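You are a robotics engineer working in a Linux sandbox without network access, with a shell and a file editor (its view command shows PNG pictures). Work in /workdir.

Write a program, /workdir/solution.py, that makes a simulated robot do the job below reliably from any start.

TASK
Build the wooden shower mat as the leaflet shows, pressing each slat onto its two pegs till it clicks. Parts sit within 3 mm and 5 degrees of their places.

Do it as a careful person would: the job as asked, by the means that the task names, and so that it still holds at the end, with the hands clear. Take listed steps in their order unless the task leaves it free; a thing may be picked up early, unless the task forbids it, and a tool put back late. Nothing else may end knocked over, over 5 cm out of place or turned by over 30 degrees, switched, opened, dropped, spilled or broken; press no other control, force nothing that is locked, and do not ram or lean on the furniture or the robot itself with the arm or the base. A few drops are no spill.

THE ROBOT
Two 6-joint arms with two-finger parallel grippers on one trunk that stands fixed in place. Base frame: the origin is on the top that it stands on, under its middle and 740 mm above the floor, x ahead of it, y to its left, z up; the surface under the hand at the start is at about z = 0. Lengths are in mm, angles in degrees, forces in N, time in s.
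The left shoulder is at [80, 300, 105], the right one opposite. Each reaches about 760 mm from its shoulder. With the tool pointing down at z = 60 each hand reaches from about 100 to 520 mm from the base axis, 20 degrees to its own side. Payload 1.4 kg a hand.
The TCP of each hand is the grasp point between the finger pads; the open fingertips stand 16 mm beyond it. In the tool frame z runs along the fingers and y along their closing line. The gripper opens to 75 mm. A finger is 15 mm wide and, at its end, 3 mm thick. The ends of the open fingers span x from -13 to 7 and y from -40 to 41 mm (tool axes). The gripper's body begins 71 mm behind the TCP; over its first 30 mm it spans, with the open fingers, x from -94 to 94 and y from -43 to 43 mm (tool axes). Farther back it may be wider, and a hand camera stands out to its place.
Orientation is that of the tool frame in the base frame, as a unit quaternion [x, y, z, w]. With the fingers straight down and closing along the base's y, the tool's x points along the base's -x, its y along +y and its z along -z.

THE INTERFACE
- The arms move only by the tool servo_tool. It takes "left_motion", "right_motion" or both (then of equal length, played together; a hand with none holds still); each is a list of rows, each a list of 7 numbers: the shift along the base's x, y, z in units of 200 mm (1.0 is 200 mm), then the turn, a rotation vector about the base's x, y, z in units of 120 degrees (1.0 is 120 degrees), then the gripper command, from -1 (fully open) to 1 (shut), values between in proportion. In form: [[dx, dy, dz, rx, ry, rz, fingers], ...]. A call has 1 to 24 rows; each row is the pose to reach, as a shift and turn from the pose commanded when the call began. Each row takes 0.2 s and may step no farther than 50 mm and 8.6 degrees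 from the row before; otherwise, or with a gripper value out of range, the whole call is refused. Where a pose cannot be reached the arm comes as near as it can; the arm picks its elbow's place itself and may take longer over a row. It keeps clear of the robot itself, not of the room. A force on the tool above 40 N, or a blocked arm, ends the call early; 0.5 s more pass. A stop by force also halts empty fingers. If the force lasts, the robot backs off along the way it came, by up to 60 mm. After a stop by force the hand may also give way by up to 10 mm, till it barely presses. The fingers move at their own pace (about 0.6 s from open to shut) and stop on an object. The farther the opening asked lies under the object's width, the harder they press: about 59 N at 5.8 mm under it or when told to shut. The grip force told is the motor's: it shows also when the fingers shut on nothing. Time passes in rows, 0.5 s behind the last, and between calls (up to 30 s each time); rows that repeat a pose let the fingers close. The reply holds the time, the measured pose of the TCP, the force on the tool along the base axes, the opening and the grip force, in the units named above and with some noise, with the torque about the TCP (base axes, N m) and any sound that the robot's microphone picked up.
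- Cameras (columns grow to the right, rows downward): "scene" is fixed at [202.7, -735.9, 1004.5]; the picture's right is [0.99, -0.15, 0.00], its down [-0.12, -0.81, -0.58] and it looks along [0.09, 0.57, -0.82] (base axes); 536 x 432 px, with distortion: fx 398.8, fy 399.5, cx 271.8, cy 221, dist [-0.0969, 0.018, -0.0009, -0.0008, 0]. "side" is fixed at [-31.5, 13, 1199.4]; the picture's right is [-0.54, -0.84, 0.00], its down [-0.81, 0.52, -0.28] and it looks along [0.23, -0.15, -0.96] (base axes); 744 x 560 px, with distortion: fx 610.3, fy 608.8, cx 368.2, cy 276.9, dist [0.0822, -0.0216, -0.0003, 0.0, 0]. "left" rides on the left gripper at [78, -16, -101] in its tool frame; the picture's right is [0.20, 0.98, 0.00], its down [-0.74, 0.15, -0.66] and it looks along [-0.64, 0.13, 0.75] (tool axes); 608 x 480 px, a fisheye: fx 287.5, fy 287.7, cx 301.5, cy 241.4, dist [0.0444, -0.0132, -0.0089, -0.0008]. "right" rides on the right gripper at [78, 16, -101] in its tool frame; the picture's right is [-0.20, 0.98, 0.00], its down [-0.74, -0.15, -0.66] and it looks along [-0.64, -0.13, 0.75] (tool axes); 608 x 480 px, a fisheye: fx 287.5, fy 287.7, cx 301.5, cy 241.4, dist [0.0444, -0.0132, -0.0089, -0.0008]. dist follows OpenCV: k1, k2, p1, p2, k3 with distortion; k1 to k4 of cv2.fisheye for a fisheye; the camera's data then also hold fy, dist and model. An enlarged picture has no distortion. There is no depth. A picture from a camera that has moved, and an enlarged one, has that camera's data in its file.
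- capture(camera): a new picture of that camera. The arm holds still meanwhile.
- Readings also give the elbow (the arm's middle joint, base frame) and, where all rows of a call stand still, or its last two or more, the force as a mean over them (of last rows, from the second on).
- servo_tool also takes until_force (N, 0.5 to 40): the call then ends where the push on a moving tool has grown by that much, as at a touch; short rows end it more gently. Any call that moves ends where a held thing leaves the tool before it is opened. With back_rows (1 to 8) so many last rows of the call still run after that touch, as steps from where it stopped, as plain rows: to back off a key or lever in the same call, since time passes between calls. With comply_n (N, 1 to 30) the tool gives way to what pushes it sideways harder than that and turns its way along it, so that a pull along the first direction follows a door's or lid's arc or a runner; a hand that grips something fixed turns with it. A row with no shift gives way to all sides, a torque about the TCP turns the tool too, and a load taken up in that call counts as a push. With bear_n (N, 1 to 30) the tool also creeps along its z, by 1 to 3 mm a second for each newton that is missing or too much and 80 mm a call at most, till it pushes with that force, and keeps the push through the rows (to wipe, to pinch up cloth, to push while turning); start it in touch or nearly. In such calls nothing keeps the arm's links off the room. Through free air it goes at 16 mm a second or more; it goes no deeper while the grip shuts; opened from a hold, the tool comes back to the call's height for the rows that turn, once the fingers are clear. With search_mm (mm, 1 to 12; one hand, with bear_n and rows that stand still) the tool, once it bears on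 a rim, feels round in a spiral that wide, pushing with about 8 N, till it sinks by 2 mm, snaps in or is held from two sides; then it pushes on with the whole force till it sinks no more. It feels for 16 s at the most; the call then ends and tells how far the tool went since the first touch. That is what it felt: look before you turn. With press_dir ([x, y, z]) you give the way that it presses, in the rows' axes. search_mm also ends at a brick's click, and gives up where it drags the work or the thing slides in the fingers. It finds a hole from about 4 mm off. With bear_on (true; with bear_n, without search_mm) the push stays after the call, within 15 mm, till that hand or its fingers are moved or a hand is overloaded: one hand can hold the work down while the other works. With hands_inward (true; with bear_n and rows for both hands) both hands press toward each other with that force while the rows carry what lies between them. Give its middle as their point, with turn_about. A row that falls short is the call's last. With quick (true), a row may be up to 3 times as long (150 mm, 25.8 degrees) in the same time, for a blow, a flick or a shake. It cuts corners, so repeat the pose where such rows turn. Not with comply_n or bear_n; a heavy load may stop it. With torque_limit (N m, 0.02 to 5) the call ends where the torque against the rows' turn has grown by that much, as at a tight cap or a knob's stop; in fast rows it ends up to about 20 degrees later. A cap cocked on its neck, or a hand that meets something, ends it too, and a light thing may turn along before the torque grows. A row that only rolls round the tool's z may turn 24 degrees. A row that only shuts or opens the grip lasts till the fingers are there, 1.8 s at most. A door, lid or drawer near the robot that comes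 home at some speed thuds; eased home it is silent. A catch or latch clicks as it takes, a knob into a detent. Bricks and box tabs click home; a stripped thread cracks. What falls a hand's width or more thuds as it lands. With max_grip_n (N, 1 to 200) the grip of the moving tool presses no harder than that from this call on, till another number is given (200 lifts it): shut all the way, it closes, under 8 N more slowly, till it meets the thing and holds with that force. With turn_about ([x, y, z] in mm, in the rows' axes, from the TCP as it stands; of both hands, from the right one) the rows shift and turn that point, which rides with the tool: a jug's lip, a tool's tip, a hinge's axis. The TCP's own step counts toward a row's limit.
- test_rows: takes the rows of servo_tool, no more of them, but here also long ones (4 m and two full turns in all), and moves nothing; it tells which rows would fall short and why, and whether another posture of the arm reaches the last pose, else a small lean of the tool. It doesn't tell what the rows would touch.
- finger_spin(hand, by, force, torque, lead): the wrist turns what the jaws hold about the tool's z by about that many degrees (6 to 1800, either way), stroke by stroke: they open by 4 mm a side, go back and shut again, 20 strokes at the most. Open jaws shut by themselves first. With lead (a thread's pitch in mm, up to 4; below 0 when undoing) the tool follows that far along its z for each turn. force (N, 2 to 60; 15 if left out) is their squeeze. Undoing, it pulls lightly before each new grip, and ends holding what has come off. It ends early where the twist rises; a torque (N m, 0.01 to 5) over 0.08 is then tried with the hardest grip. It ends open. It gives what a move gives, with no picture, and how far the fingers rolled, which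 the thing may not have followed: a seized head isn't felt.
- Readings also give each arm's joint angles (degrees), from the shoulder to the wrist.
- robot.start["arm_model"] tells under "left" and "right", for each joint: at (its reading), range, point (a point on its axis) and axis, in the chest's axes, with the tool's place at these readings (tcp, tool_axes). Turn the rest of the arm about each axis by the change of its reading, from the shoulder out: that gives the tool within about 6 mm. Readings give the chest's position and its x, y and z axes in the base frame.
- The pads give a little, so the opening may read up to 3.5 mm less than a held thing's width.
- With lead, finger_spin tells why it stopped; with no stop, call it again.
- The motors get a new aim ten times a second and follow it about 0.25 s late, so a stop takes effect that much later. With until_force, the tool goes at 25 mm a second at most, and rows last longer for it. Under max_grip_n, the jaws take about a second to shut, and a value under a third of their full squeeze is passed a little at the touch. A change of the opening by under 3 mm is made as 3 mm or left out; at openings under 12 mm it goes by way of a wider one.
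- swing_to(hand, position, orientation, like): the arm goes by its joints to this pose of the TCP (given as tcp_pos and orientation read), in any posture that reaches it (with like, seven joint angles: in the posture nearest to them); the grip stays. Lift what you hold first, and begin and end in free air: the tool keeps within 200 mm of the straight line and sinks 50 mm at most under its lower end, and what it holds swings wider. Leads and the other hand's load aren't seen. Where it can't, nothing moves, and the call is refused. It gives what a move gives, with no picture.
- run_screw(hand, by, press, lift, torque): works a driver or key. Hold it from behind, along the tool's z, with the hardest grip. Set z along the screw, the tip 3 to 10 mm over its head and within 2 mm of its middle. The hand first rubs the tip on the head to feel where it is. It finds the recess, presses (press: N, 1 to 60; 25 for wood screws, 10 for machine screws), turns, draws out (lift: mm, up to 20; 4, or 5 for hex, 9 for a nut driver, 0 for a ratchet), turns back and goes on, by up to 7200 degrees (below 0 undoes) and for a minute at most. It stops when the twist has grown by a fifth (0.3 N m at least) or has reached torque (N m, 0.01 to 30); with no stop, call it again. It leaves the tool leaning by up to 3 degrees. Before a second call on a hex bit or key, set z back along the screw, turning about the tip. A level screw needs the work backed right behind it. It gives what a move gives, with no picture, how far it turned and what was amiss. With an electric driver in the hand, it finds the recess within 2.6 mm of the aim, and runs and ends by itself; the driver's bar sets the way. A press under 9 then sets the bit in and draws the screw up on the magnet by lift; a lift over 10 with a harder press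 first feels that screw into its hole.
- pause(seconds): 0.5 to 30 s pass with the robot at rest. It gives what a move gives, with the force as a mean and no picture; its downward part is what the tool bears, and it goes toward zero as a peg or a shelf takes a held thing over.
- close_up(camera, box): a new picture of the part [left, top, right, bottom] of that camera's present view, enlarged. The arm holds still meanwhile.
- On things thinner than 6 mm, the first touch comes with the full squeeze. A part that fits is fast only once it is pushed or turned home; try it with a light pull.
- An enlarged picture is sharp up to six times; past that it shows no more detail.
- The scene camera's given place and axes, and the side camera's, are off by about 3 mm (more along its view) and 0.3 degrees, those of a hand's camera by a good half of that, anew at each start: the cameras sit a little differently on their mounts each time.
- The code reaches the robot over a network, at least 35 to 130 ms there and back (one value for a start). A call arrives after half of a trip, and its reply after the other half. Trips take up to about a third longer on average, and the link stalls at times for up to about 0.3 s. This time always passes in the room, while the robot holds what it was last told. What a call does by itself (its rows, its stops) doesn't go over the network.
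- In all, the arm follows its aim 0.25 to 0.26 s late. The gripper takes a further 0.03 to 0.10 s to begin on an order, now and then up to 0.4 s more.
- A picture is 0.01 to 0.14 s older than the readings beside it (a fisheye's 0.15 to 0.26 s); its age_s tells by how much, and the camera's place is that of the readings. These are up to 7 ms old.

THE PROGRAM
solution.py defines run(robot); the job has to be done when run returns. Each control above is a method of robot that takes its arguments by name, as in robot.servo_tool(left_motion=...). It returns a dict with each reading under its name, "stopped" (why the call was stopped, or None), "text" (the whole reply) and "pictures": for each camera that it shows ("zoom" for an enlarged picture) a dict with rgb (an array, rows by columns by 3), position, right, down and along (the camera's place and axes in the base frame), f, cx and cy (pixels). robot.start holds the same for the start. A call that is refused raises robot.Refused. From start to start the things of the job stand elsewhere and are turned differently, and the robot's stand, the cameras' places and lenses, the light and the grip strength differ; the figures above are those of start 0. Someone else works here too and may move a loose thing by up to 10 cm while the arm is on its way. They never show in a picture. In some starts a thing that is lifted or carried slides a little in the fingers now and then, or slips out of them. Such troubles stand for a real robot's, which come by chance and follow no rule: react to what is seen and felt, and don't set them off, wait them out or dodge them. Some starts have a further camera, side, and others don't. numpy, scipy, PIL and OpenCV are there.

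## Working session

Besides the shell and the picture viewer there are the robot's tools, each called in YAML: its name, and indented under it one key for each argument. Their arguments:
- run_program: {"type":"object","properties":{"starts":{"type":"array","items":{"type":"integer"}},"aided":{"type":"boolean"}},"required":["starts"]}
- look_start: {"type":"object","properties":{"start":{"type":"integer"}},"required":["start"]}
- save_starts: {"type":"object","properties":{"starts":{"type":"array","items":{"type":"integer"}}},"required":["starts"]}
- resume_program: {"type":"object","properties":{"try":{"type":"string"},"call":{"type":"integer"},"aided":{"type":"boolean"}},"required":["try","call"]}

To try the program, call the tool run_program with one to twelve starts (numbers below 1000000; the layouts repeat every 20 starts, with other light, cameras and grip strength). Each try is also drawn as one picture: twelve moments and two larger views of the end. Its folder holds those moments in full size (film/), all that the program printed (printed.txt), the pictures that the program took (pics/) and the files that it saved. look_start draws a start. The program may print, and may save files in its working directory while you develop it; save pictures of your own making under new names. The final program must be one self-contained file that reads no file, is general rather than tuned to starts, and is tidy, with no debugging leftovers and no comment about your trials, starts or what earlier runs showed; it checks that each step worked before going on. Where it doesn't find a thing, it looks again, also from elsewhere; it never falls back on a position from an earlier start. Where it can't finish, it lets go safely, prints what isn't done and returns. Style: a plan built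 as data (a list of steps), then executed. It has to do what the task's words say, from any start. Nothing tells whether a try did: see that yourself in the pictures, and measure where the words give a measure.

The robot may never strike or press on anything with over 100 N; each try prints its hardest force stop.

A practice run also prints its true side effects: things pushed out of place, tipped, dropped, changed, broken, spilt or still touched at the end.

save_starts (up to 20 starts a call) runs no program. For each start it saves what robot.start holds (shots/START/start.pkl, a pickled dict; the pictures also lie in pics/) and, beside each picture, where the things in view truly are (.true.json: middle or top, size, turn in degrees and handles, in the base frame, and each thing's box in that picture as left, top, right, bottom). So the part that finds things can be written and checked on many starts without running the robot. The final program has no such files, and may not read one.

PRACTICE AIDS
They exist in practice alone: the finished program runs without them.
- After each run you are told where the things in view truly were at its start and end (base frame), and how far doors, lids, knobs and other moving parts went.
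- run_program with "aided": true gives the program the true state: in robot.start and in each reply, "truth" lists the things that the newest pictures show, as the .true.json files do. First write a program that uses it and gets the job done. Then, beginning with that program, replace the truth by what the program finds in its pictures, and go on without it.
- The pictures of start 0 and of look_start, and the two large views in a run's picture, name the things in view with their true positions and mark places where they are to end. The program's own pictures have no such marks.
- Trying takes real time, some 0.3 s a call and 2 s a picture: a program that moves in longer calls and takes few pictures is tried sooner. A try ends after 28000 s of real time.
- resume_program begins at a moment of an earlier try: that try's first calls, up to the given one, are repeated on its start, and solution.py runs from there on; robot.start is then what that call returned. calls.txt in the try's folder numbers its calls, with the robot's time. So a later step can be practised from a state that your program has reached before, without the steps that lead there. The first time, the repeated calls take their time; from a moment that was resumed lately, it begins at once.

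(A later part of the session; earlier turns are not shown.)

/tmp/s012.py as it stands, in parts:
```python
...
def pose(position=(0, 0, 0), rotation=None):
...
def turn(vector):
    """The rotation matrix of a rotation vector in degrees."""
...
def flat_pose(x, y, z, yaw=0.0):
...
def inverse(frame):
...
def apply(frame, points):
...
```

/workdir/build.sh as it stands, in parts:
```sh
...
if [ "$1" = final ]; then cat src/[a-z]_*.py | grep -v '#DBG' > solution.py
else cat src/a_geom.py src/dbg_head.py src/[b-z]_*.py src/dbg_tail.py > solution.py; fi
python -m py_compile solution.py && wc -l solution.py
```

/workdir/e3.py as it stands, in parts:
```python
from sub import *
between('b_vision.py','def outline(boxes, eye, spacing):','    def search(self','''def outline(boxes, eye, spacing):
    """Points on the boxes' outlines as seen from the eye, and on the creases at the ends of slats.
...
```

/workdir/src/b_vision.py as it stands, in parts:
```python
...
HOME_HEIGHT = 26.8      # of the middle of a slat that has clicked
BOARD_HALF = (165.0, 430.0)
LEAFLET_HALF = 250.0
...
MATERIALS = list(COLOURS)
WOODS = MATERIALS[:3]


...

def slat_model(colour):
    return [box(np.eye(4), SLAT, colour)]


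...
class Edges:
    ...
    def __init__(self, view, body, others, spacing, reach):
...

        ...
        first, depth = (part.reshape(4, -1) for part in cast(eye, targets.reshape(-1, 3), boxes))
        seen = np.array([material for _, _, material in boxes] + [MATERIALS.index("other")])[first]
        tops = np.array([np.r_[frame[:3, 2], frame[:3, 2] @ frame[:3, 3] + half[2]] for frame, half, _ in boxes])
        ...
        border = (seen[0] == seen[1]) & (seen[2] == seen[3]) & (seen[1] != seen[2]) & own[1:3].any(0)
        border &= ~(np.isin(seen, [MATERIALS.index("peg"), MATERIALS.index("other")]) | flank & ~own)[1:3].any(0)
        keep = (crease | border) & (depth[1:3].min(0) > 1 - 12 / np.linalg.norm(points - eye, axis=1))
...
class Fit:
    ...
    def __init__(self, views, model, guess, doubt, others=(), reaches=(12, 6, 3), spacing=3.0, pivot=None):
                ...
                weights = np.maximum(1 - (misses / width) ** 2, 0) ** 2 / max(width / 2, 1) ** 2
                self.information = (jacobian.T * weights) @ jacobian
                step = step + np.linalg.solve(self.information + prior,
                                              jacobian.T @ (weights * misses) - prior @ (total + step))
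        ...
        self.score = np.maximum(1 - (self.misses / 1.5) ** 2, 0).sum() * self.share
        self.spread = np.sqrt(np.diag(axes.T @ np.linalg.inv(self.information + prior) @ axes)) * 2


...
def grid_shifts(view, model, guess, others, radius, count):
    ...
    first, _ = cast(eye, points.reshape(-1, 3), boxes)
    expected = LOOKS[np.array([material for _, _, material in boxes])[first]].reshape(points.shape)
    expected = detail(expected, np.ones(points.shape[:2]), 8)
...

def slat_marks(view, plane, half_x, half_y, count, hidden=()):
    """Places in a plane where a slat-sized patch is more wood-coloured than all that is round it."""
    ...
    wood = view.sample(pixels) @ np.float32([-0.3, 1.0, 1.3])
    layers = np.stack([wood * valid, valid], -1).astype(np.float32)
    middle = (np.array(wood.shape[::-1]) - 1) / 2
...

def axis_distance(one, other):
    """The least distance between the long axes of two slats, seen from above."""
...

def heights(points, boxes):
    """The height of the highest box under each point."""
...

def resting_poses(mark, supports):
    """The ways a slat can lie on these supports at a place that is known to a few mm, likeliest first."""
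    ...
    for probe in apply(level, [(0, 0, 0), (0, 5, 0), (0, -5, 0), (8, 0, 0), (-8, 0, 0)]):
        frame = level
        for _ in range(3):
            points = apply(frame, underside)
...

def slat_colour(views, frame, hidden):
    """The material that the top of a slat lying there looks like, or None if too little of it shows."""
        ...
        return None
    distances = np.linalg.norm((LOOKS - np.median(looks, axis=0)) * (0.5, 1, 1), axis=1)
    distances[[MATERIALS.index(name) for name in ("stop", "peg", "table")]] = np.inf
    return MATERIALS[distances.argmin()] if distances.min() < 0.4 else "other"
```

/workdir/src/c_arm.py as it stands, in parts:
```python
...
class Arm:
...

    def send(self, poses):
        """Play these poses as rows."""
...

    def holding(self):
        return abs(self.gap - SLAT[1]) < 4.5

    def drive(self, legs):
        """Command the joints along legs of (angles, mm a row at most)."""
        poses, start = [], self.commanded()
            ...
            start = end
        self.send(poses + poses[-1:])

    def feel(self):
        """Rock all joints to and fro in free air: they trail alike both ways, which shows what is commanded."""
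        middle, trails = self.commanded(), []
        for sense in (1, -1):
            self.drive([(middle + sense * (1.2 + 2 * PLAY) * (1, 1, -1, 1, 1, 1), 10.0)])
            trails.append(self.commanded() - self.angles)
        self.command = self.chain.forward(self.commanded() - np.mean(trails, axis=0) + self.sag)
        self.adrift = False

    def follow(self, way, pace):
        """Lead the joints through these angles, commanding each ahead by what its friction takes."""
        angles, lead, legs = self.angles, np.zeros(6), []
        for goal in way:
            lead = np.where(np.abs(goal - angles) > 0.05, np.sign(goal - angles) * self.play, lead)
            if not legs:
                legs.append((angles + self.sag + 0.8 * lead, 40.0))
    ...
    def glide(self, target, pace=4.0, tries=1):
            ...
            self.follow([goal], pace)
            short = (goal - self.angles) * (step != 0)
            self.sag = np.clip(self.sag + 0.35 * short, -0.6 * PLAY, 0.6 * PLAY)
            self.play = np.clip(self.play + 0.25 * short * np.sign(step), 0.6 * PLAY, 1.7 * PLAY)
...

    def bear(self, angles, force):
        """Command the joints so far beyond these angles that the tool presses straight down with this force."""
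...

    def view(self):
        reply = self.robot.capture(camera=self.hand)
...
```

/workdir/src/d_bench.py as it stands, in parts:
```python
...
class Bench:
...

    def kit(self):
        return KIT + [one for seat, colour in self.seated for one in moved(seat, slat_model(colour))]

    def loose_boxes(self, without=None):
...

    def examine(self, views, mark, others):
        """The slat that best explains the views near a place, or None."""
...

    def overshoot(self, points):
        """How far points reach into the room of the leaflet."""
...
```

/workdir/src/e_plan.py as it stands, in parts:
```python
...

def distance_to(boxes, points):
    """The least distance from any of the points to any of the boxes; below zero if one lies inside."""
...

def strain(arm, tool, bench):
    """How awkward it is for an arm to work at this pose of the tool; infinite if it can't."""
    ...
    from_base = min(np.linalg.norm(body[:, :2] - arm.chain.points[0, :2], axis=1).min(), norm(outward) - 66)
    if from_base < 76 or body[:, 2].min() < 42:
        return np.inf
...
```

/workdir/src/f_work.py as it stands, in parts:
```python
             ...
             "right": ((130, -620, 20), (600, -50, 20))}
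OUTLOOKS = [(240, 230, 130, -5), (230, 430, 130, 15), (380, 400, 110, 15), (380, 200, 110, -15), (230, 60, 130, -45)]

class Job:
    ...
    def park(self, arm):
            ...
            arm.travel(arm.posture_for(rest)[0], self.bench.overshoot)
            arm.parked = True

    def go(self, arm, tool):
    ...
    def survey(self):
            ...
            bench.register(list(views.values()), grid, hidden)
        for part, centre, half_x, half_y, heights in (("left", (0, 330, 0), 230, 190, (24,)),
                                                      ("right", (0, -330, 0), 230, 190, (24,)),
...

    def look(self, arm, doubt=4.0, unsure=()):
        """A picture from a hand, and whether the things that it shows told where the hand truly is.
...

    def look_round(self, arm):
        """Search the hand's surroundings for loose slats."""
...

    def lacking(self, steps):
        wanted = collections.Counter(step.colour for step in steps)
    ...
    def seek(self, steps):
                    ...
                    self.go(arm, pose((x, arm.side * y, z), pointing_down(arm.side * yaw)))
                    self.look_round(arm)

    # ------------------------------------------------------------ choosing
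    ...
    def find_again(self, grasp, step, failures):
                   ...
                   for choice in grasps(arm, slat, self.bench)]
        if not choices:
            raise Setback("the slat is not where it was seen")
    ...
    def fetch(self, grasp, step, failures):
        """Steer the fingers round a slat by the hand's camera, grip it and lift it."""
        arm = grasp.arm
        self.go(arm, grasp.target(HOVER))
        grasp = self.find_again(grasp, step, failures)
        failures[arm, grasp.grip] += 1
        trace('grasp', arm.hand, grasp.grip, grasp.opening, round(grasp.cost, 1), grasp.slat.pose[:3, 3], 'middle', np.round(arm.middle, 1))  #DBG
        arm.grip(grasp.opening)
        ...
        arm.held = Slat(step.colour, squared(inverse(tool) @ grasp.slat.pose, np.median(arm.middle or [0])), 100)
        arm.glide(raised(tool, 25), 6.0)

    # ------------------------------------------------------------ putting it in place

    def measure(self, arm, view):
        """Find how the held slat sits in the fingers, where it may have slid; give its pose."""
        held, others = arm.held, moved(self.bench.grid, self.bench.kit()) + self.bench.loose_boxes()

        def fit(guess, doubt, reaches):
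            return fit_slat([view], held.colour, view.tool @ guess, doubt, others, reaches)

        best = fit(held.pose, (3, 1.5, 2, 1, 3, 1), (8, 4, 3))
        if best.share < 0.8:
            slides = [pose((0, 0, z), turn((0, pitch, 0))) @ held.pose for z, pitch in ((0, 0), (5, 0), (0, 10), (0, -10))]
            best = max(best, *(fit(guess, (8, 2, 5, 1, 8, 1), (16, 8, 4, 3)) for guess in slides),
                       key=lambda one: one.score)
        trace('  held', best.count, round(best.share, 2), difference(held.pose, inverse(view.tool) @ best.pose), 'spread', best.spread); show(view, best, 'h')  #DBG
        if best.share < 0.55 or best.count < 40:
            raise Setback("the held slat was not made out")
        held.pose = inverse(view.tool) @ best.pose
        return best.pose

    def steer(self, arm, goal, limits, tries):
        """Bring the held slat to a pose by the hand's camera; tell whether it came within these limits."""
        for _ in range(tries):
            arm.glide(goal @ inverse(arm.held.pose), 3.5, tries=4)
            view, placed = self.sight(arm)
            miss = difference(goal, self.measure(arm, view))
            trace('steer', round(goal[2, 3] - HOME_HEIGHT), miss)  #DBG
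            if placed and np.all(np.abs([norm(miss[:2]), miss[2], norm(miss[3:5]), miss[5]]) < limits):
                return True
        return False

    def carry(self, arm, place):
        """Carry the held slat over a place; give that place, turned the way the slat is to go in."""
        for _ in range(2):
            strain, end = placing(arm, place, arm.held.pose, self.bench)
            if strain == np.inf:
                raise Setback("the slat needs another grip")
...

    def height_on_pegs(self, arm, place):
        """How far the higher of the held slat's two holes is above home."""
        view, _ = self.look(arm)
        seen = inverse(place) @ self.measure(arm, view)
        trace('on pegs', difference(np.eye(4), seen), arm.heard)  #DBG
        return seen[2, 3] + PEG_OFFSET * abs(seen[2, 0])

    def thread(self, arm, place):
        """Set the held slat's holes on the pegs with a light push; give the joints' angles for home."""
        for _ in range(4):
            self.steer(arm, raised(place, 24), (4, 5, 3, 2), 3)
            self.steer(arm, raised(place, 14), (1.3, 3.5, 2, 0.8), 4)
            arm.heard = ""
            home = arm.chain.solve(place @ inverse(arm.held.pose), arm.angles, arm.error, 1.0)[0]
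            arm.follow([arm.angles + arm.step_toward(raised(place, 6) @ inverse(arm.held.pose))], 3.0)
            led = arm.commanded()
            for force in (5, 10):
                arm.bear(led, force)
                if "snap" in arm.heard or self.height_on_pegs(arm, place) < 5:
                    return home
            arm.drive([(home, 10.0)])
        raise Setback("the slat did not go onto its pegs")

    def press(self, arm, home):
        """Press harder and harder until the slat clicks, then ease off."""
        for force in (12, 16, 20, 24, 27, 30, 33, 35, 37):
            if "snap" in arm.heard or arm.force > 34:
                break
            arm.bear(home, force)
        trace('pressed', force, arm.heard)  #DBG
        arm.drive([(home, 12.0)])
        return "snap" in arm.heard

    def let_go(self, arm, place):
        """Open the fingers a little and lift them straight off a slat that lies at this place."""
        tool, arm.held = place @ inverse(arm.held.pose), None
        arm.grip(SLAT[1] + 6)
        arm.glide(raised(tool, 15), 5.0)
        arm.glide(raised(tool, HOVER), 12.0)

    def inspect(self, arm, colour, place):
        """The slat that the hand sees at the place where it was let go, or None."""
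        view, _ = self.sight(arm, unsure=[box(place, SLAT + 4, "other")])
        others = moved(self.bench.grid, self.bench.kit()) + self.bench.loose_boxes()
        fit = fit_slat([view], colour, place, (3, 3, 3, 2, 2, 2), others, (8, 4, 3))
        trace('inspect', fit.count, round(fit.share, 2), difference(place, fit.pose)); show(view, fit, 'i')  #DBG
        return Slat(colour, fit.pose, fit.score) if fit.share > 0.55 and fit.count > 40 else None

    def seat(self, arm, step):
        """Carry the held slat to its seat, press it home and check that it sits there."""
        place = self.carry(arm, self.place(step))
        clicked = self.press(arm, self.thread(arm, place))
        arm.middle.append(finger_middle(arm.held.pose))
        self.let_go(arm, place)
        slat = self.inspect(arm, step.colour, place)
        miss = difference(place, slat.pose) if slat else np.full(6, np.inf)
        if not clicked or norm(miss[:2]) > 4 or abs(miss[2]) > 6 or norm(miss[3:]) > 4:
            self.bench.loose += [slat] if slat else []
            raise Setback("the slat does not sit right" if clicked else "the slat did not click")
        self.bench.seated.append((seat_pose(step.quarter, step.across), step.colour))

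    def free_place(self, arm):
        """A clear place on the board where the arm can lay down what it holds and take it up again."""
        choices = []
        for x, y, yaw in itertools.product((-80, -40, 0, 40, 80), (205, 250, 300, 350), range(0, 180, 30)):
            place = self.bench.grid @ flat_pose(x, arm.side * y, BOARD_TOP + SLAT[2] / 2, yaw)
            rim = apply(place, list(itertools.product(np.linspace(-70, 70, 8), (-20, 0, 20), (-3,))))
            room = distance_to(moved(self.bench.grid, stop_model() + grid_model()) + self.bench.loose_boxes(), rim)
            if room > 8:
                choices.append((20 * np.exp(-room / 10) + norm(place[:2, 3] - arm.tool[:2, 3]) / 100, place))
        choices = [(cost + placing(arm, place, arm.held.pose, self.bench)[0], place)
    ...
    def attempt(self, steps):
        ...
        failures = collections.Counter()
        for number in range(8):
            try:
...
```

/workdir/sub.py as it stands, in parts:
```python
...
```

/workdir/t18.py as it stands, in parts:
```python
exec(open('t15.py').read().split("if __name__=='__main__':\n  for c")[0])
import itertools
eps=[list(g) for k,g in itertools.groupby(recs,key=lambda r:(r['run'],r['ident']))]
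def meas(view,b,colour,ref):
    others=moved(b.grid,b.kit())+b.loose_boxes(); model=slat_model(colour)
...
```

```bash
cd /workdir
cat > e4.py <<'E'
from sub import *
sub('a_geom.py','import itertools\n','import itertools\nimport re\n')
# ---- arm
between('c_arm.py','    def send(self, poses):','    def holding(self):','''    def play_rows(self, poses):
        """One call with these poses as its rows; gives why it was stopped and the row that fell short, if any."""
        rows = [(difference(self.command, one) / (200, 200, 200, 120, 120, 120)).tolist()
                + [1 - 2 * self.opening / OPEN] for one in poses]
        reply = self.robot.servo_tool(**{self.hand + "_motion": rows})
        self.read(reply)
        trace('  send', self.hand, len(poses), 'cmd-q', self.chain.solve(poses[-1], self.angles, margin=-5)[0] - self.angles, 'F', reply[self.hand + '_ft_force'], 'gap', self.gap, reply['stopped'] or '', extra(reply))  #DBG
        short = re.search(r"out of reach\\D*(\\d+)", reply["text"])
        short = min(int(short[1]), len(poses)) if short else 0
        self.command = self.tool if reply["stopped"] else poses[short - 1]
        self.adrift = self.adrift or bool(reply["stopped"] or short)
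        return reply["stopped"], short

    def send(self, poses):
        """Play these poses; where the arm falls short of one, it draws back a little the way it came."""
        way = [self.command] + poses
        for first in range(0, len(poses), 24):
            stopped, short = self.play_rows(poses[first:first + 24])
            if stopped:
                raise Setback(stopped)
            if short:
                self.play_rows(way[:first + short][:-4:-1])
                raise Setback("the arm fell short")
            if self.held and not self.holding():
                raise Setback("the slat slipped out")

''')
between('c_arm.py','    def feel(self):','    def follow(self','''    def feel(self):
        """Rock all joints to and fro in free air: they trail alike both ways, which shows what is commanded."""
        for _ in range(3):
            middle, trails = self.angles, []
            for sense in (1, -1):
                self.drive([(middle + sense * (1.2 + 2 * PLAY) * (1, 1, -1, 1, 1, 1), 10.0)])
                trails.append(self.commanded() - self.angles)
            offset = np.mean(trails, axis=0) - self.sag
            self.command = self.chain.forward(self.commanded() - offset)
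            trace('  felt', offset)  #DBG
            if np.all(np.abs(offset) < 1.2 + PLAY):
                break
        self.adrift = False

''')
sub('c_arm.py','''            short = (goal - self.angles) * (step != 0)
''','''            short = (goal - self.angles) * (step != 0) * (not self.adrift)
''')
between('c_arm.py','    def bear(self, angles, force):','    def view(self):','''    def levers(self, angles):
        """How far each joint lifts the tool (m per radian)."""
        return np.degrees(self.chain.jacobian(angles + self.error)[1][2]) / 1000

    def dip(self, depth, force=0.0):
        """The turn of the shoulder alone that lowers the tool this far, and then presses with this force."""
        lever = self.levers(self.angles)[1]
        return -(np.degrees(depth / 1000 / lever) + force * lever / STIFFNESS[1]) * np.eye(6)[1]

    def bear(self, angles, force):
        """Command the joints so far beyond these angles that the tool presses straight down with this force."""
        self.drive([(angles + self.sag - force * self.levers(angles) / STIFFNESS, 6.0)])

    def relax(self):
        """Command the arm to where it is."""
        self.drive([(self.angles, 40.0)])

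    def grip(self, opening):
        self.opening = opening
        self.send([self.command] * 4)

''')
E
python e4.py; grep -n "bear\|\.sag" src/c_arm.py src/f_work.py | grep -v DBG
```

```text
src/c_arm.py:35:        self.play, self.sag = PLAY, np.zeros(6)     # half the width of each joint's friction band, and its middle
src/c_arm.py:140:            offset = np.mean(trails, axis=0) - self.sag
src/c_arm.py:153:                legs.append((angles + self.sag + 0.8 * lead, 40.0))
src/c_arm.py:154:            legs.append((goal + self.sag + lead, pace))
src/c_arm.py:177:            self.sag = np.clip(self.sag + 0.35 * short, -0.6 * PLAY, 0.6 * PLAY)
src/c_arm.py:209:    def bear(self, angles, force):
src/c_arm.py:211:        self.drive([(angles + self.sag - force * self.levers(angles) / STIFFNESS, 6.0)])
src/f_work.py:279:                arm.bear(led, force)
src/f_work.py:290:            arm.bear(home, force)
```

```bash
cd /workdir && for r in 011_start0 012_start0 012_start9; do echo $r; grep -n -E "left the tool|slipped" runs/$r/trace.txt | grep SETBACK | cut -d: -f1 | while read n; do awk -v n=$n 'NR<n && / grasp /{g=$0} NR==n-1{print g; print substr($0,1,140)} NR>n && / grasp /{print; print ""; exit}' runs/$r/trace.txt; done; done; python - <<'E'
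import pickle,numpy as np
for run in ('011_start0','012_start0','012_start9'):
    log=pickle.load(open(f'/workdir/runs/{run}/log.pkl','rb'))
    for c,(n,k,r) in enumerate(log):
        if isinstance(r,dict) and r.get('stopped') and 'left the tool' in r['stopped']:
            h=[a for a in k if 'motion' in a][0].split('_')[0]; p=[x[2] for x in log[:c] if h+'_tcp_pos' in x[2]][-1]
            print(run,c,len(k[h+'_motion']),r['stopped'][:18],p[h+'_tcp_pos'],r[h+'_tcp_pos'],round(r['clock']-p['clock'],1),r.get('heard'))
E
```

```text
011_start0
 275 grasp left (0, 15) 58 1.3 [496.6 279.9  19.7] middle [-3.7 -3.6 -3.6]
 283   send left 12 cmd-q [ 22.3   8.7 -15.3   8.6   5.4  21.6] F [10.9, -2.3, 2.4] gap 0.0 stopped in row 6 (left hand): the held thing lef
 288 grasp left (-13, 15) 58 1.8 [511.3 243.1  18.7] middle [-3.7 -3.6 -3.6]

012_start0
 166 grasp right (-26, 22) 58 9.6 [ 519.  -504.    12.3] middle [-0.1  0.2]
 190   send right 18 cmd-q [ 23.7 -12.8  16.9  -9.9   1.7  -6.3] F [-1.8, 0.1, -0.7] gap 0.0 stopped in row 11 (right hand): the held thing 
 199 grasp right (13, -15) 58 5.2 [ 219.3 -238.4   19.7] middle [-0.1  0.2]

 199 grasp right (13, -15) 58 5.2 [ 219.3 -238.4   19.7] middle [-0.1  0.2]
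 210   send right 17 cmd-q [  1.8  13.6 -17.4  -7.7  -6.7  49. ] F [0.0, 0.0, 0.5] gap 0.0 stopped in row 9 (right hand): the held thing lef
 219 grasp right (0, 15) 58 1.6 [ 512.3 -362.9   19.4] middle [-0.1  0.2]

012_start9
  63 grasp left (-13, 15) 58 1.4 [505.1 371.5  21.7] middle [-1.6]
  74   send left 24 cmd-q [ 38.5 -20.8  27.4  -2.3  -8.8 -35.7] F [1.2, 1.2, 0.0] gap 0.0 stopped in row 5 (left hand): the held thing left 
  83 grasp left (13, 15) 58 1.6 [506.1 367.7  21.2] middle [-1.6]

  83 grasp left (13, 15) 58 1.6 [506.1 367.7  21.2] middle [-1.6]
  91   send left 7 cmd-q [-0.  -0.3 -1.   1.1 -0.1  0. ] F [-4.2, 0.6, -1.5] gap 0.0 stopped in row 6 (left hand): the held thing left the t
 100 grasp left (0, 22) 58 1.8 [506.3 363.5  20.7] middle [-1.6]

 375 grasp right (0, 8) 58 1.0 [ 325.3 -243.9   19.4] middle [-3.1 -3.3 -3.4]
 385   send right 7 cmd-q [ 0.2 -1.2 -2.   1.7 -0.6  0.2] F [0.5, 1.0, -5.2] gap 32.0  
 390 grasp right (13, 8) 58 1.4 [ 324.3 -243.3   19.4] middle [-3.1 -3.3 -3.4]

011_start0 283 12 stopped in row 6 ( [493.7, 274.8, 52.5] [489.5, 192.9, 84.3] 1.9 None
012_start0 190 18 stopped in row 11  [492.6, -527.2, 50.5] [498.0, -313.0, 89.4] 2.9 None
012_start0 210 17 stopped in row 9 ( [241.5, -242.2, 56.6] [323.2, -191.9, 89.9] 2.8 None
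012_start9 74 24 stopped in row 5 ( [495.4, 367.8, 52.8] [494.4, 323.3, 77.9] 2.1 None
012_start9 91 7 stopped in row 6 ( [523.1, 361.8, 32.3] [522.5, 361.4, 55.1] 2.2 None
```

```bash
cd /workdir && cat > e5.py <<'E'
from sub import *
between('c_arm.py','    def feel(self):','    def follow(self','''    def feel(self):
        """Rock all joints to and fro in free air: they trail alike both ways, which shows what is commanded."""
        middle, trails = self.commanded(), []
        for sense in (1, -1):
            self.drive([(middle + sense * (1.2 + 2 * PLAY) * (1, 1, -1, 1, 1, 1), 10.0)])
            trails.append(self.commanded() - self.angles)
        trace('  felt', np.mean(trails, axis=0) - self.sag)  #DBG
        self.command = self.chain.forward(self.commanded() - np.mean(trails, axis=0) + self.sag)
        self.adrift = False

''')
between('c_arm.py','    def relax(self):','    def view(self):','''    def grip(self, opening):
        """Set the fingers' opening, with the joints at ease where they are."""
        self.opening = opening
        self.drive([(self.angles + self.sag, 40.0)], 4)

''')
sub('c_arm.py','''    def drive(self, legs):
        """Command the joints along legs of (angles, mm a row at most)."""''','''    def drive(self, legs, rest=1):
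        """Command the joints along legs of (angles, mm a row at most), then rest for so many rows."""''')
sub('c_arm.py','self.send(poses + poses[-1:])','self.send(poses + poses[-1:] * rest)')

# ---- vision
sub('b_vision.py','''        self.spread = np.sqrt(np.diag(axes.T @ np.linalg.inv(self.information + prior) @ axes)) * 2
''','''        self.spread = np.sqrt(np.diag(axes.T @ np.linalg.inv(information + prior) @ axes)) * 2  #DBG
''')
sub('b_vision.py','''                self.information = (jacobian.T * weights) @ jacobian
                step = step + np.linalg.solve(self.information + prior,''','''                information = (jacobian.T * weights) @ jacobian
                step = step + np.linalg.solve(information + prior,''')
between('b_vision.py','def axis_distance(one, other):','def heights(','''def axis_gaps(one, other):
    """The ways from points on one slat's long axis to points on another's."""
    line = np.linspace(-50, 50, 21)[:, None] * (1, 0, 0)
    return (apply(one, line)[:, None] - apply(other, line)[None]).reshape(-1, 3)


def overlapping(one, other):
    """Whether two slats cover each other, seen from above."""
    return np.linalg.norm(axis_gaps(one, other)[:, :2], axis=1).min() < 28


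def in_line(one, other):
    return overlapping(one, other) and abs(one[:2, 0] @ other[:2, 0]) > 0.85 * norm(one[:2, 0]) * norm(other[:2, 0])


def clashing(one, other):
    """Whether two slats would need the same room."""
    return np.linalg.norm(axis_gaps(one, other) / (28, 28, 11), axis=1).min() < 1


''')
between('b_vision.py','def slat_colour(views, frame, hidden):','    distances = np.linalg.norm','''def slat_colour(views, frame, others):
    """The material that the top of a slat lying there looks like.

    None if too little of it shows; "other" if slats that are known to lie behind it would look the same.
    """
    points = plane_points(frame @ pose((0, 0, SLAT[2] / 2)), 55, 12, 3).reshape(-1, 1, 3)
    materials, looks, behind = np.array([material for _, _, material in others] + [-1]), [], []
    for view in views:
        pixels = view.project(points)
        first, depth = cast(view.camera[:3, 3], points[:, 0], others)
        seen = view.shows(pixels)[:, 0] & (depth > 1)
        looks.append(view.sample(pixels)[seen, 0] - view.tint)
        behind.append(materials[first[seen]])
    looks = np.vstack(looks)
    if len(looks) < 60:
        return None
''')
sub('b_vision.py','''    return MATERIALS[distances.argmin()] if distances.min() < 0.4 else "other"''','''    known = np.mean(np.concatenate(behind) == distances.argmin()) > 0.75
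    return "other" if known or distances.min() > 0.4 else MATERIALS[distances.argmin()]''')

# ---- bench
between('d_bench.py','    def examine(self, views, mark, others):','    def overshoot(','''    def missing(self):
        """How many slats of each colour are neither home nor known to lie anywhere."""
        colours = [colour for _, colour in self.seated] + [slat.colour for slat in self.loose]
        return collections.Counter(dict.fromkeys(WOODS, 4)) - collections.Counter(colours)

    def examine(self, views, mark, hidden):
        """The slat that best explains the views near a place, or None."""
        kit = moved(self.grid, self.kit())
        beside = [one for slat in self.loose if not in_line(mark, slat.pose) for one in slat.boxes()]
        others, best = kit + beside + hidden, None
        for _ in range(2):
            for rank, guess in enumerate(resting_poses(mark, [kit, kit + beside])):
                colour = slat_colour(views, guess, others)
                if colour not in WOODS:
                    continue
                fit = fit_slat(views, colour, guess, (8, 8, 1.5, 1.5 + tilt_of(guess) / 4, 1.5, 6), others, (10, 5, 3))
                evidence = fit.score * (0.9 if rank else 1)
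                if (fit.share > 0.55 and evidence > (best.evidence if best else 55)
                        and slat_colour(views, fit.pose, others) == colour):
                    best = Slat(colour, fit.pose, evidence)
            if best is None or norm(difference(mark, best.pose)[[0, 1, 5]]) < 2:
                break
            mark = best.pose
        return best

    def search(self, views, centre, half_x, half_y, hidden=(), on_top=False):
        """Bring the list of loose slats up to date with what some views show round a place.

        on_top: look only for slats that are not yet known, and may lie on others or on the grid.
        """
        hidden, marks = list(hidden), []
        masks = hidden + moved(self.grid, self.kit()[len(KIT) - 1:]) + (self.loose_boxes() if on_top else [])
        for view, height in itertools.product(views, (32, 48) if on_top else (24,)):
            view.tint = tint_of(view, self.grid)
            plane = pose((*centre[:2], height), self.grid[:3, :3])
            marks += enumerate(slat_marks(view, plane, half_x, half_y, 4 if on_top else 9, masks))
        found = list(self.loose) if on_top else []
        for _, mark in sorted(marks, key=lambda ranked: ranked[0]):
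            if any((in_line if on_top else overlapping)(mark, other.pose) for other in found):
                continue
            slat = self.examine(views, mark, hidden)
            rivals = [other for other in self.loose if slat and clashing(slat.pose, other.pose)]
            if slat and not any(other in found and other.evidence > slat.evidence for other in rivals):
                self.loose = [other for other in self.loose if other not in rivals] + [slat]
                found.append(slat)
        for slat in list(self.loose):
            if slat not in found and np.all(np.abs(apply(inverse(plane), slat.pose[:3, 3])[:2]) < (half_x, half_y)):
                others = moved(self.grid, self.kit()) + self.loose_boxes(slat) + hidden
                if slat_colour(views, slat.pose, others) not in (None, slat.colour):
                    trace('  gone', slat.colour, slat.pose[:3, 3])  #DBG
                    self.loose.remove(slat)
        trace('  loose', ' | '.join(f'{s.colour[0]} {s.pose[0, 3]:.0f},{s.pose[1, 3]:.0f},{s.pose[2, 3]:.0f} y{yaw_of(s.pose) % 180:.0f} t{tilt_of(s.pose):.0f} e{s.evidence:.0f}' for s in sorted(self.loose, key=lambda s: (s.colour, s.pose[1, 3]))))  #DBG

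''')
between('b_vision.py','def resting_poses(mark, supports):','        frame = level\n','''def resting_poses(mark, grounds):
    """The ways a slat can lie on any of these sets of boxes at a place known to a few mm, likeliest first."""
    level = flat_pose(*mark[:2, 3], 0, yaw_of(mark))
    underside = plane_points(pose((0, 0, -SLAT[2] / 2)), 70, 20, 2.0).reshape(-1, 3)
    grounds = [[one for one in near(boxes, mark, 85) if MATERIALS[one[2]] != "other"] for boxes in grounds]
    probes, poses = apply(level, [(0, 0, 0), (0, 5, 0), (0, -5, 0), (8, 0, 0), (-8, 0, 0)]), []
    for supports, probe in itertools.product({len(boxes): boxes for boxes in grounds}.values(), probes):
''')
# helpers moved up from the planner
s=open('src/e_plan.py').read(); i=s.index('def distance_to('); j=s.index('def strain(')
blk=s[i:j]; open('src/e_plan.py','w').write(s[:i]+s[j:])
sub('b_vision.py','def slat_model(colour):',blk+'def slat_model(colour):')
sub('e_plan.py','''    if from_base < 76 or body[:, 2].min() < 42:''','''    if from_base < 76 or body[:, 2].min() < 42 or norm(tool[:2, 3] - arm.chain.points[0, :2] * (1, -1)) < 260:''')
E
python e5.py
```

```text
(no output)
```

```bash
cd /workdir && cat > e6.py <<'E'
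from sub import *
between('b_vision.py','def slat_marks(view, plane','    layers = np.stack','''def unlikeness(looks, others):
    return np.linalg.norm((looks - others) * (0.5, 1, 1), axis=-1)


def slat_marks(view, plane, half_x, half_y, count, known, colour=None):
    """Places in a plane where a slat-sized patch is more wood-coloured than all that is round it.

    With a colour: where it is more like that colour than the known things there would make it.
    """
    step, marks = 2.5, []
    points = plane_points(plane, half_x + 85, half_y + 85, step)
    pixels = view.project(points)
    looks = view.sample(pixels) - view.tint
    first = cast(view.camera[:3, 3], points.reshape(-1, 3), known)[0].reshape(points.shape[:2])
    if colour is None:
        wood, valid = looks @ (-0.3, 1.0, 1.3), view.shows(pixels) & (first < 0)
    else:
        behind, sought = materials_of(known)[first], MATERIALS.index(colour)
        wood = np.clip(2 * (unlikeness(looks, LOOKS[behind]) - unlikeness(looks, LOOKS[sought])), 0, 0.6)
        valid = view.shows(pixels) & (behind != sought) & (behind != OTHER)
''')
sub('b_vision.py','WOODS = MATERIALS[:3]\n','WOODS, OTHER = MATERIALS[:3], MATERIALS.index("other")\n')
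sub('b_vision.py','def distance_to(','''def materials_of(boxes):
    """The boxes' materials by their numbers; the number -1 stands for none of them."""
    return np.array([material for _, _, material in boxes] + [OTHER])


def distance_to(''')
sub('b_vision.py','''np.array([material for _, _, material in boxes] + [MATERIALS.index("other")])[first]''','materials_of(boxes)[first]')
sub('b_vision.py','''[MATERIALS.index("peg"), MATERIALS.index("other")]''','''(MATERIALS.index("peg"), OTHER)''')
sub('b_vision.py','''LOOKS[np.array([material for _, _, material in boxes])[first]]''','LOOKS[materials_of(boxes)[first]]')
sub('b_vision.py','''materials, looks, behind = np.array([material for _, _, material in others] + [-1]), [], []''','looks, behind = [], []')
sub('b_vision.py','behind.append(materials[first[seen]])','behind.append(materials_of(others)[first[seen]])')
sub('b_vision.py','np.linalg.norm((LOOKS - np.median(looks, axis=0)) * (0.5, 1, 1), axis=1)','unlikeness(LOOKS, np.median(looks, axis=0))')
sub('b_vision.py','if MATERIALS[one[2]] != "other"] for','if one[2] != OTHER] for')

between('d_bench.py','    def search(self, views, centre','        trace(\'  loose\'','''    def note(self, views, marks, hidden, found, covered):
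        """List the slats at these ranked marks, but for those marks that are covered by one found."""
        for _, mark in sorted(marks, key=lambda ranked: ranked[0]):
            slat = None if any(covered(mark, other.pose) for other in found) else self.examine(views, mark, hidden)
            rivals = [other for other in self.loose if slat and clashing(slat.pose, other.pose)]
            if slat and not any(other in found and other.evidence > slat.evidence for other in rivals):
                self.loose = [other for other in self.loose if other not in rivals] + [slat]
                found.append(slat)

    def search_on_top(self, views, centre, half_x, half_y, hidden):
        """Look round a place for missing slats, which may lie on others or on the grid."""
        for colour in self.missing():
            known, marks = moved(self.grid, self.kit()) + self.loose_boxes() + hidden, []
            for view, height in itertools.product(views, (32, 48)):
                plane = pose((*centre[:2], height), self.grid[:3, :3])
                marks += enumerate(slat_marks(view, plane, half_x, half_y, 2, known, colour))
            self.note(views, marks, hidden, [slat for slat in self.loose if slat.colour == colour], in_line)
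            self.report('on top ' + colour)  #DBG

    def search(self, views, centre, half_x, half_y, hidden):
        """Bring the list of loose slats up to date with what some views show round a place."""
        plane, marks, found = pose((*centre[:2], 24), self.grid[:3, :3]), [], []
        for view in views:
            view.tint = tint_of(view, self.grid)
            marks += enumerate(slat_marks(view, plane, half_x, half_y, 9,
                                          hidden + moved(self.grid, leaflet_model() + self.seated_boxes())))
        self.note(views, marks, hidden, found, overlapping)
        for slat in list(self.loose):
            if slat not in found and np.all(np.abs(apply(inverse(plane), slat.pose[:3, 3])[:2]) < (half_x, half_y)):
                others = moved(self.grid, self.kit()) + self.loose_boxes(slat) + hidden
                if slat_colour(views, slat.pose, others) not in (None, slat.colour):
                    trace('  gone', slat.colour, slat.pose[:3, 3])  #DBG
                    self.loose.remove(slat)
        self.report('loose')  #DBG
#DBG
    def report(self, tag):  #DBG
''')
sub('d_bench.py',"trace('  loose', ' | '","trace('  ' + tag, ' | '")
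sub('d_bench.py','''    def kit(self):
        return KIT + [one for seat, colour in self.seated for one in moved(seat, slat_model(colour))]
''','''    def seated_boxes(self):
        return [one for seat, colour in self.seated for one in moved(seat, slat_model(colour))]

    def kit(self):
        return KIT + self.seated_boxes()

    def things(self, without=None):
        """All that is known to be there, in the base frame."""
        return moved(self.grid, self.kit()) + self.loose_boxes(without)
''')
import re
for f in ('d_bench.py','e_plan.py','f_work.py'):
    s=open('src/'+f).read()
    s=re.sub(r'moved\(((?:self\.)?bench|self)\.grid, (?:(?:self\.)?bench|self)\.kit\(\)\) \+ (?:(?:self\.)?bench|self)\.loose_boxes\((slat)?\)',lambda m:f"{m[1]}.things({m[2] or ''})",s)
    open('src/'+f,'w').write(s)

# ---- the work
between('f_work.py','        for part, centre, half_x, half_y, heights in','    def look(self','''        for search in (bench.search, bench.search_on_top):
            for part, centre, half_x, half_y in SEARCH_AREAS:
                search([views[part] for views, _, _ in sightings], apply(bench.grid, centre), half_x, half_y, hidden)

''')
sub('f_work.py','OUTLOOKS = [','''SEARCH_AREAS = [("left", (0, 330, 0), 230, 190), ("right", (0, -330, 0), 230, 190), ("middle", (-30, 0, 0), 200, 150)]
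PECKS = [(0, 0), (0, 0), (1.8, 0), (-1.8, 0), (0, 1.8), (0, -1.8)]     # where the holes are tried, from their place
PRESSES = (12, 16, 20, 24, 28, 32, 35, 38, 41, 44, 47)                  # N, of which friction takes a part
OUTLOOKS = [''')
sub('f_work.py','''            arm.parked = True
''','''            arm.grip(arm.opening)
            arm.parked = True
''')
between('f_work.py','    def look_round(self, arm):','    def lacking(','''    def look_round(self, arm, doubted=None):
        """Search the hand's surroundings for loose slats; one that is doubted has to be found anew."""
        view, _ = self.sight(arm, 10)
        self.bench.loose = [slat for slat in self.bench.loose if slat is not doubted]
        for search in (self.bench.search, self.bench.search_on_top):
            search([view], apply(view.tool, (-30, 0, 0)), 180, 180, [])

''')
between('f_work.py','        self.look_round(arm)\n        if before in','        if not choices:','''        self.look_round(arm, before)
        choices = [choice for slat in self.bench.loose if slat.colour == step.colour and in_line(slat.pose, before.pose)
                   for choice in grasps(arm, slat, self.bench)]
''')
sub('f_work.py','''        arm = grasp.arm
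        self.go(arm, grasp.target(HOVER))
        grasp = self.find_again(grasp, step, failures)
        failures[arm, grasp.grip] += 1
''','''        arm, earlier = grasp.arm, failures.copy()
        failures[arm, grasp.grip] += 1
        self.go(arm, grasp.target(HOVER))
        grasp = self.find_again(grasp, step, earlier)
        failures[arm, grasp.grip] = earlier[arm, grasp.grip] + 1
''')
sub('f_work.py','''        arm.glide(raised(tool, 25), 6.0)
''','''        arm.glide(raised(tool, 25), 6.0)
        self.measure(arm, self.sight(arm)[0])
        arm.middle.append(finger_middle(arm.held.pose))
''')
between('f_work.py','    def measure(self, arm, view):','    def carry(','''    def measure(self, arm, view):
        """Find how the held slat sits in the fingers, where it may have slid; give its pose."""
        held, others = arm.held, self.bench.things()

        def fit(guess, doubt, reaches):
            return Fit([view], slat_model(held.colour), view.tool @ guess, doubt, others, reaches, spacing=2.0)

        best = still = fit(held.pose, (1, 1, 1.5, 1, 2, 1), (3, 3))
        if still.share < 0.88:
            best = max((fit(pose((x, 0, z), turn((0, pitch, 0))) @ held.pose, (5, 2, 4, 1, 6, 1), (reach, 4, 3))
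                        for x, z, pitch in SLIDES for reach in (6, 14)), key=lambda one: one.score * one.share)
        trace('  held', best.count, round(best.share, 2), difference(held.pose, inverse(view.tool) @ best.pose), 'still', round(still.share, 2)); show(view, best, 'h')  #DBG
        if max(best.share, still.share) < 0.55 or max(best.count, still.count) < 35:
            raise Setback("the held slat was not made out")
        if best.share >= min(0.88, still.share + 0.15):
            held.pose = inverse(view.tool) @ best.pose
        return view.tool @ held.pose

    def steer(self, arm, goal, limits, tries, slant=(0, 0)):
        """Bring the held slat to a pose by the hand's camera, and give its miss.

        slant: the line, in mm sideways for each mm up, along which a miss in height does no harm.
        """
        for _ in range(tries):
            arm.glide(goal @ inverse(arm.held.pose), 3.5, tries=4)
            view, placed = self.sight(arm)
            miss = difference(goal, self.measure(arm, view))
            miss[:2] -= miss[2] * np.array(slant)
            trace('steer', round(goal[2, 3] - HOME_HEIGHT), miss)  #DBG
            if placed and np.all(np.abs([norm(miss[:2]), miss[2], norm(miss[3:5]), miss[5]]) < limits):
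                break
        return miss

''')
sub('f_work.py','OUTLOOKS = [','''SLIDES = [(0, 0, 0), (0, 5, 0), (0, 0, 10), (0, 0, -10), (10, 0, 0), (-10, 0, 0)]     # of a held slat: x, z and pitch
OUTLOOKS = [''')
between('f_work.py','    def height_on_pegs(','    def let_go(','''    def height_on_pegs(self, arm, place):
        """How far the higher of the held slat's two holes is above home."""
        view, _ = self.look(arm)
        seen = inverse(place) @ self.measure(arm, view)
        trace('on pegs', difference(np.eye(4), seen), arm.heard)  #DBG
        return seen[2, 3] + PEG_OFFSET * abs(seen[2, 0])

    def lower(self, arm, aim):
        """Lower the held slat onto the pegs by the shoulder alone, which keeps its line; give the posture before."""
        touching = raised(aim, ON_PEGS)
        arc = arm.chain.forward(arm.angles + arm.error - arm.dip(5)) @ inverse(arm.true_tool())
        rise = difference(touching, arc @ touching)
        miss = self.steer(arm, arc @ touching, (1.2, 3.0, 2.5, 0.8), 4, rise[:2] / rise[2])
        above = arm.angles
        arm.follow([above + arm.dip(ON_PEGS + rise[2] + miss[2] - 1, 4)], 3.0)
        return above

    def thread(self, arm, place):
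        """Set the held slat's holes on the pegs with a light push; give the joints' angles for home."""
        arm.glide(raised(place, 24) @ inverse(arm.held.pose), 5.0, tries=2)
        for shift in PECKS:
            above = self.lower(arm, place @ pose((*shift, 0)))
            height = self.height_on_pegs(arm, place)
            home = arm.chain.solve(place @ inverse(arm.held.pose), arm.angles, arm.error, 1.0)[0]
            if 5.5 < height < 8 and not arm.clicked:
                arm.bear(home, 10)
                height = self.height_on_pegs(arm, place)
            if height < 5.5 or arm.clicked:
                return home
            arm.follow([above], 5.0)
        raise Setback("the slat did not go onto its pegs")

    def press(self, arm, home):
        """Press harder and harder until the slat clicks, then ease off."""
        for force in PRESSES:
            if arm.clicked or arm.force > 35:
                break
            arm.bear(home, force)
        trace('pressed', force, round(arm.force), arm.heard)  #DBG
        arm.bear(home, 0, 12.0)
        if not arm.clicked:
            raise Setback("the slat did not click")

''')
between('f_work.py','    def inspect(self','    def free_place(','''    def inspect(self, arm, colour, place):
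        """The slat that the hand sees at the place where it was let go, or None."""
        view, _ = self.sight(arm, unsure=[box(place, SLAT + 4, "other")])
        others = self.bench.things()
        fit = fit_slat([view], colour, place, (3, 3, 3, 2, 2, 2), others, (8, 4, 3))
        trace('inspect', fit.count, round(fit.share, 2), difference(place, fit.pose), slat_colour([view], place, others)); show(view, fit, 'i')  #DBG
        if fit.share > 0.5 and fit.count > 30:
            return Slat(colour, fit.pose, fit.score)
        return Slat(colour, place, 30) if slat_colour([view], place, others) == colour else None

    def seat(self, arm, step):
        """Carry the held slat to its seat, press it home, let go and see that it stays there."""
        place = self.carry(arm, self.place(step))
        arm.heard = ""
        # Once it has clicked the slat is fast, and must not be pulled at whatever else goes wrong.
        try:
            self.press(arm, self.thread(arm, place))
        except Setback:
            if not arm.clicked:
                raise
        try:
            self.let_go(arm, place)
            stayed = self.inspect(arm, step.colour, place) is not None
        except Setback:
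            stayed = True
        if not stayed:
            raise Setback("the slat did not stay on its pegs")
        self.bench.seated.append((seat_pose(step.quarter, step.across), step.colour))

''')
sub('b_vision.py','BOARD_HALF = ','ON_PEGS = PEG_TOP + SLAT[2] / 2 - HOME_HEIGHT     # how much higher it is when it lies on top of its pegs\nBOARD_HALF = ')
sub('c_arm.py','    def holding(self):','''    @property
    def clicked(self):
        return "snap" in self.heard or "click" in self.heard

    def holding(self):''')
sub('c_arm.py','def bear(self, angles, force):','def bear(self, angles, force, pace=6.0):')
sub('c_arm.py','/ STIFFNESS, 6.0)])','/ STIFFNESS, pace)])')
sub('f_work.py','for number in range(8):','for number in range(10):')
E
python e6.py && grep -n "def things" -A3 src/d_bench.py; grep -n "things(" src/*.py | wc -l; grep -n "axis_distance" src/[a-z]_*.py
```

```text
32:    def things(self, without=None):
33-        """All that is known to be there, in the base frame."""
34-        return moved(self.grid, self.kit()) + self.loose_boxes(without)
35-
7
```

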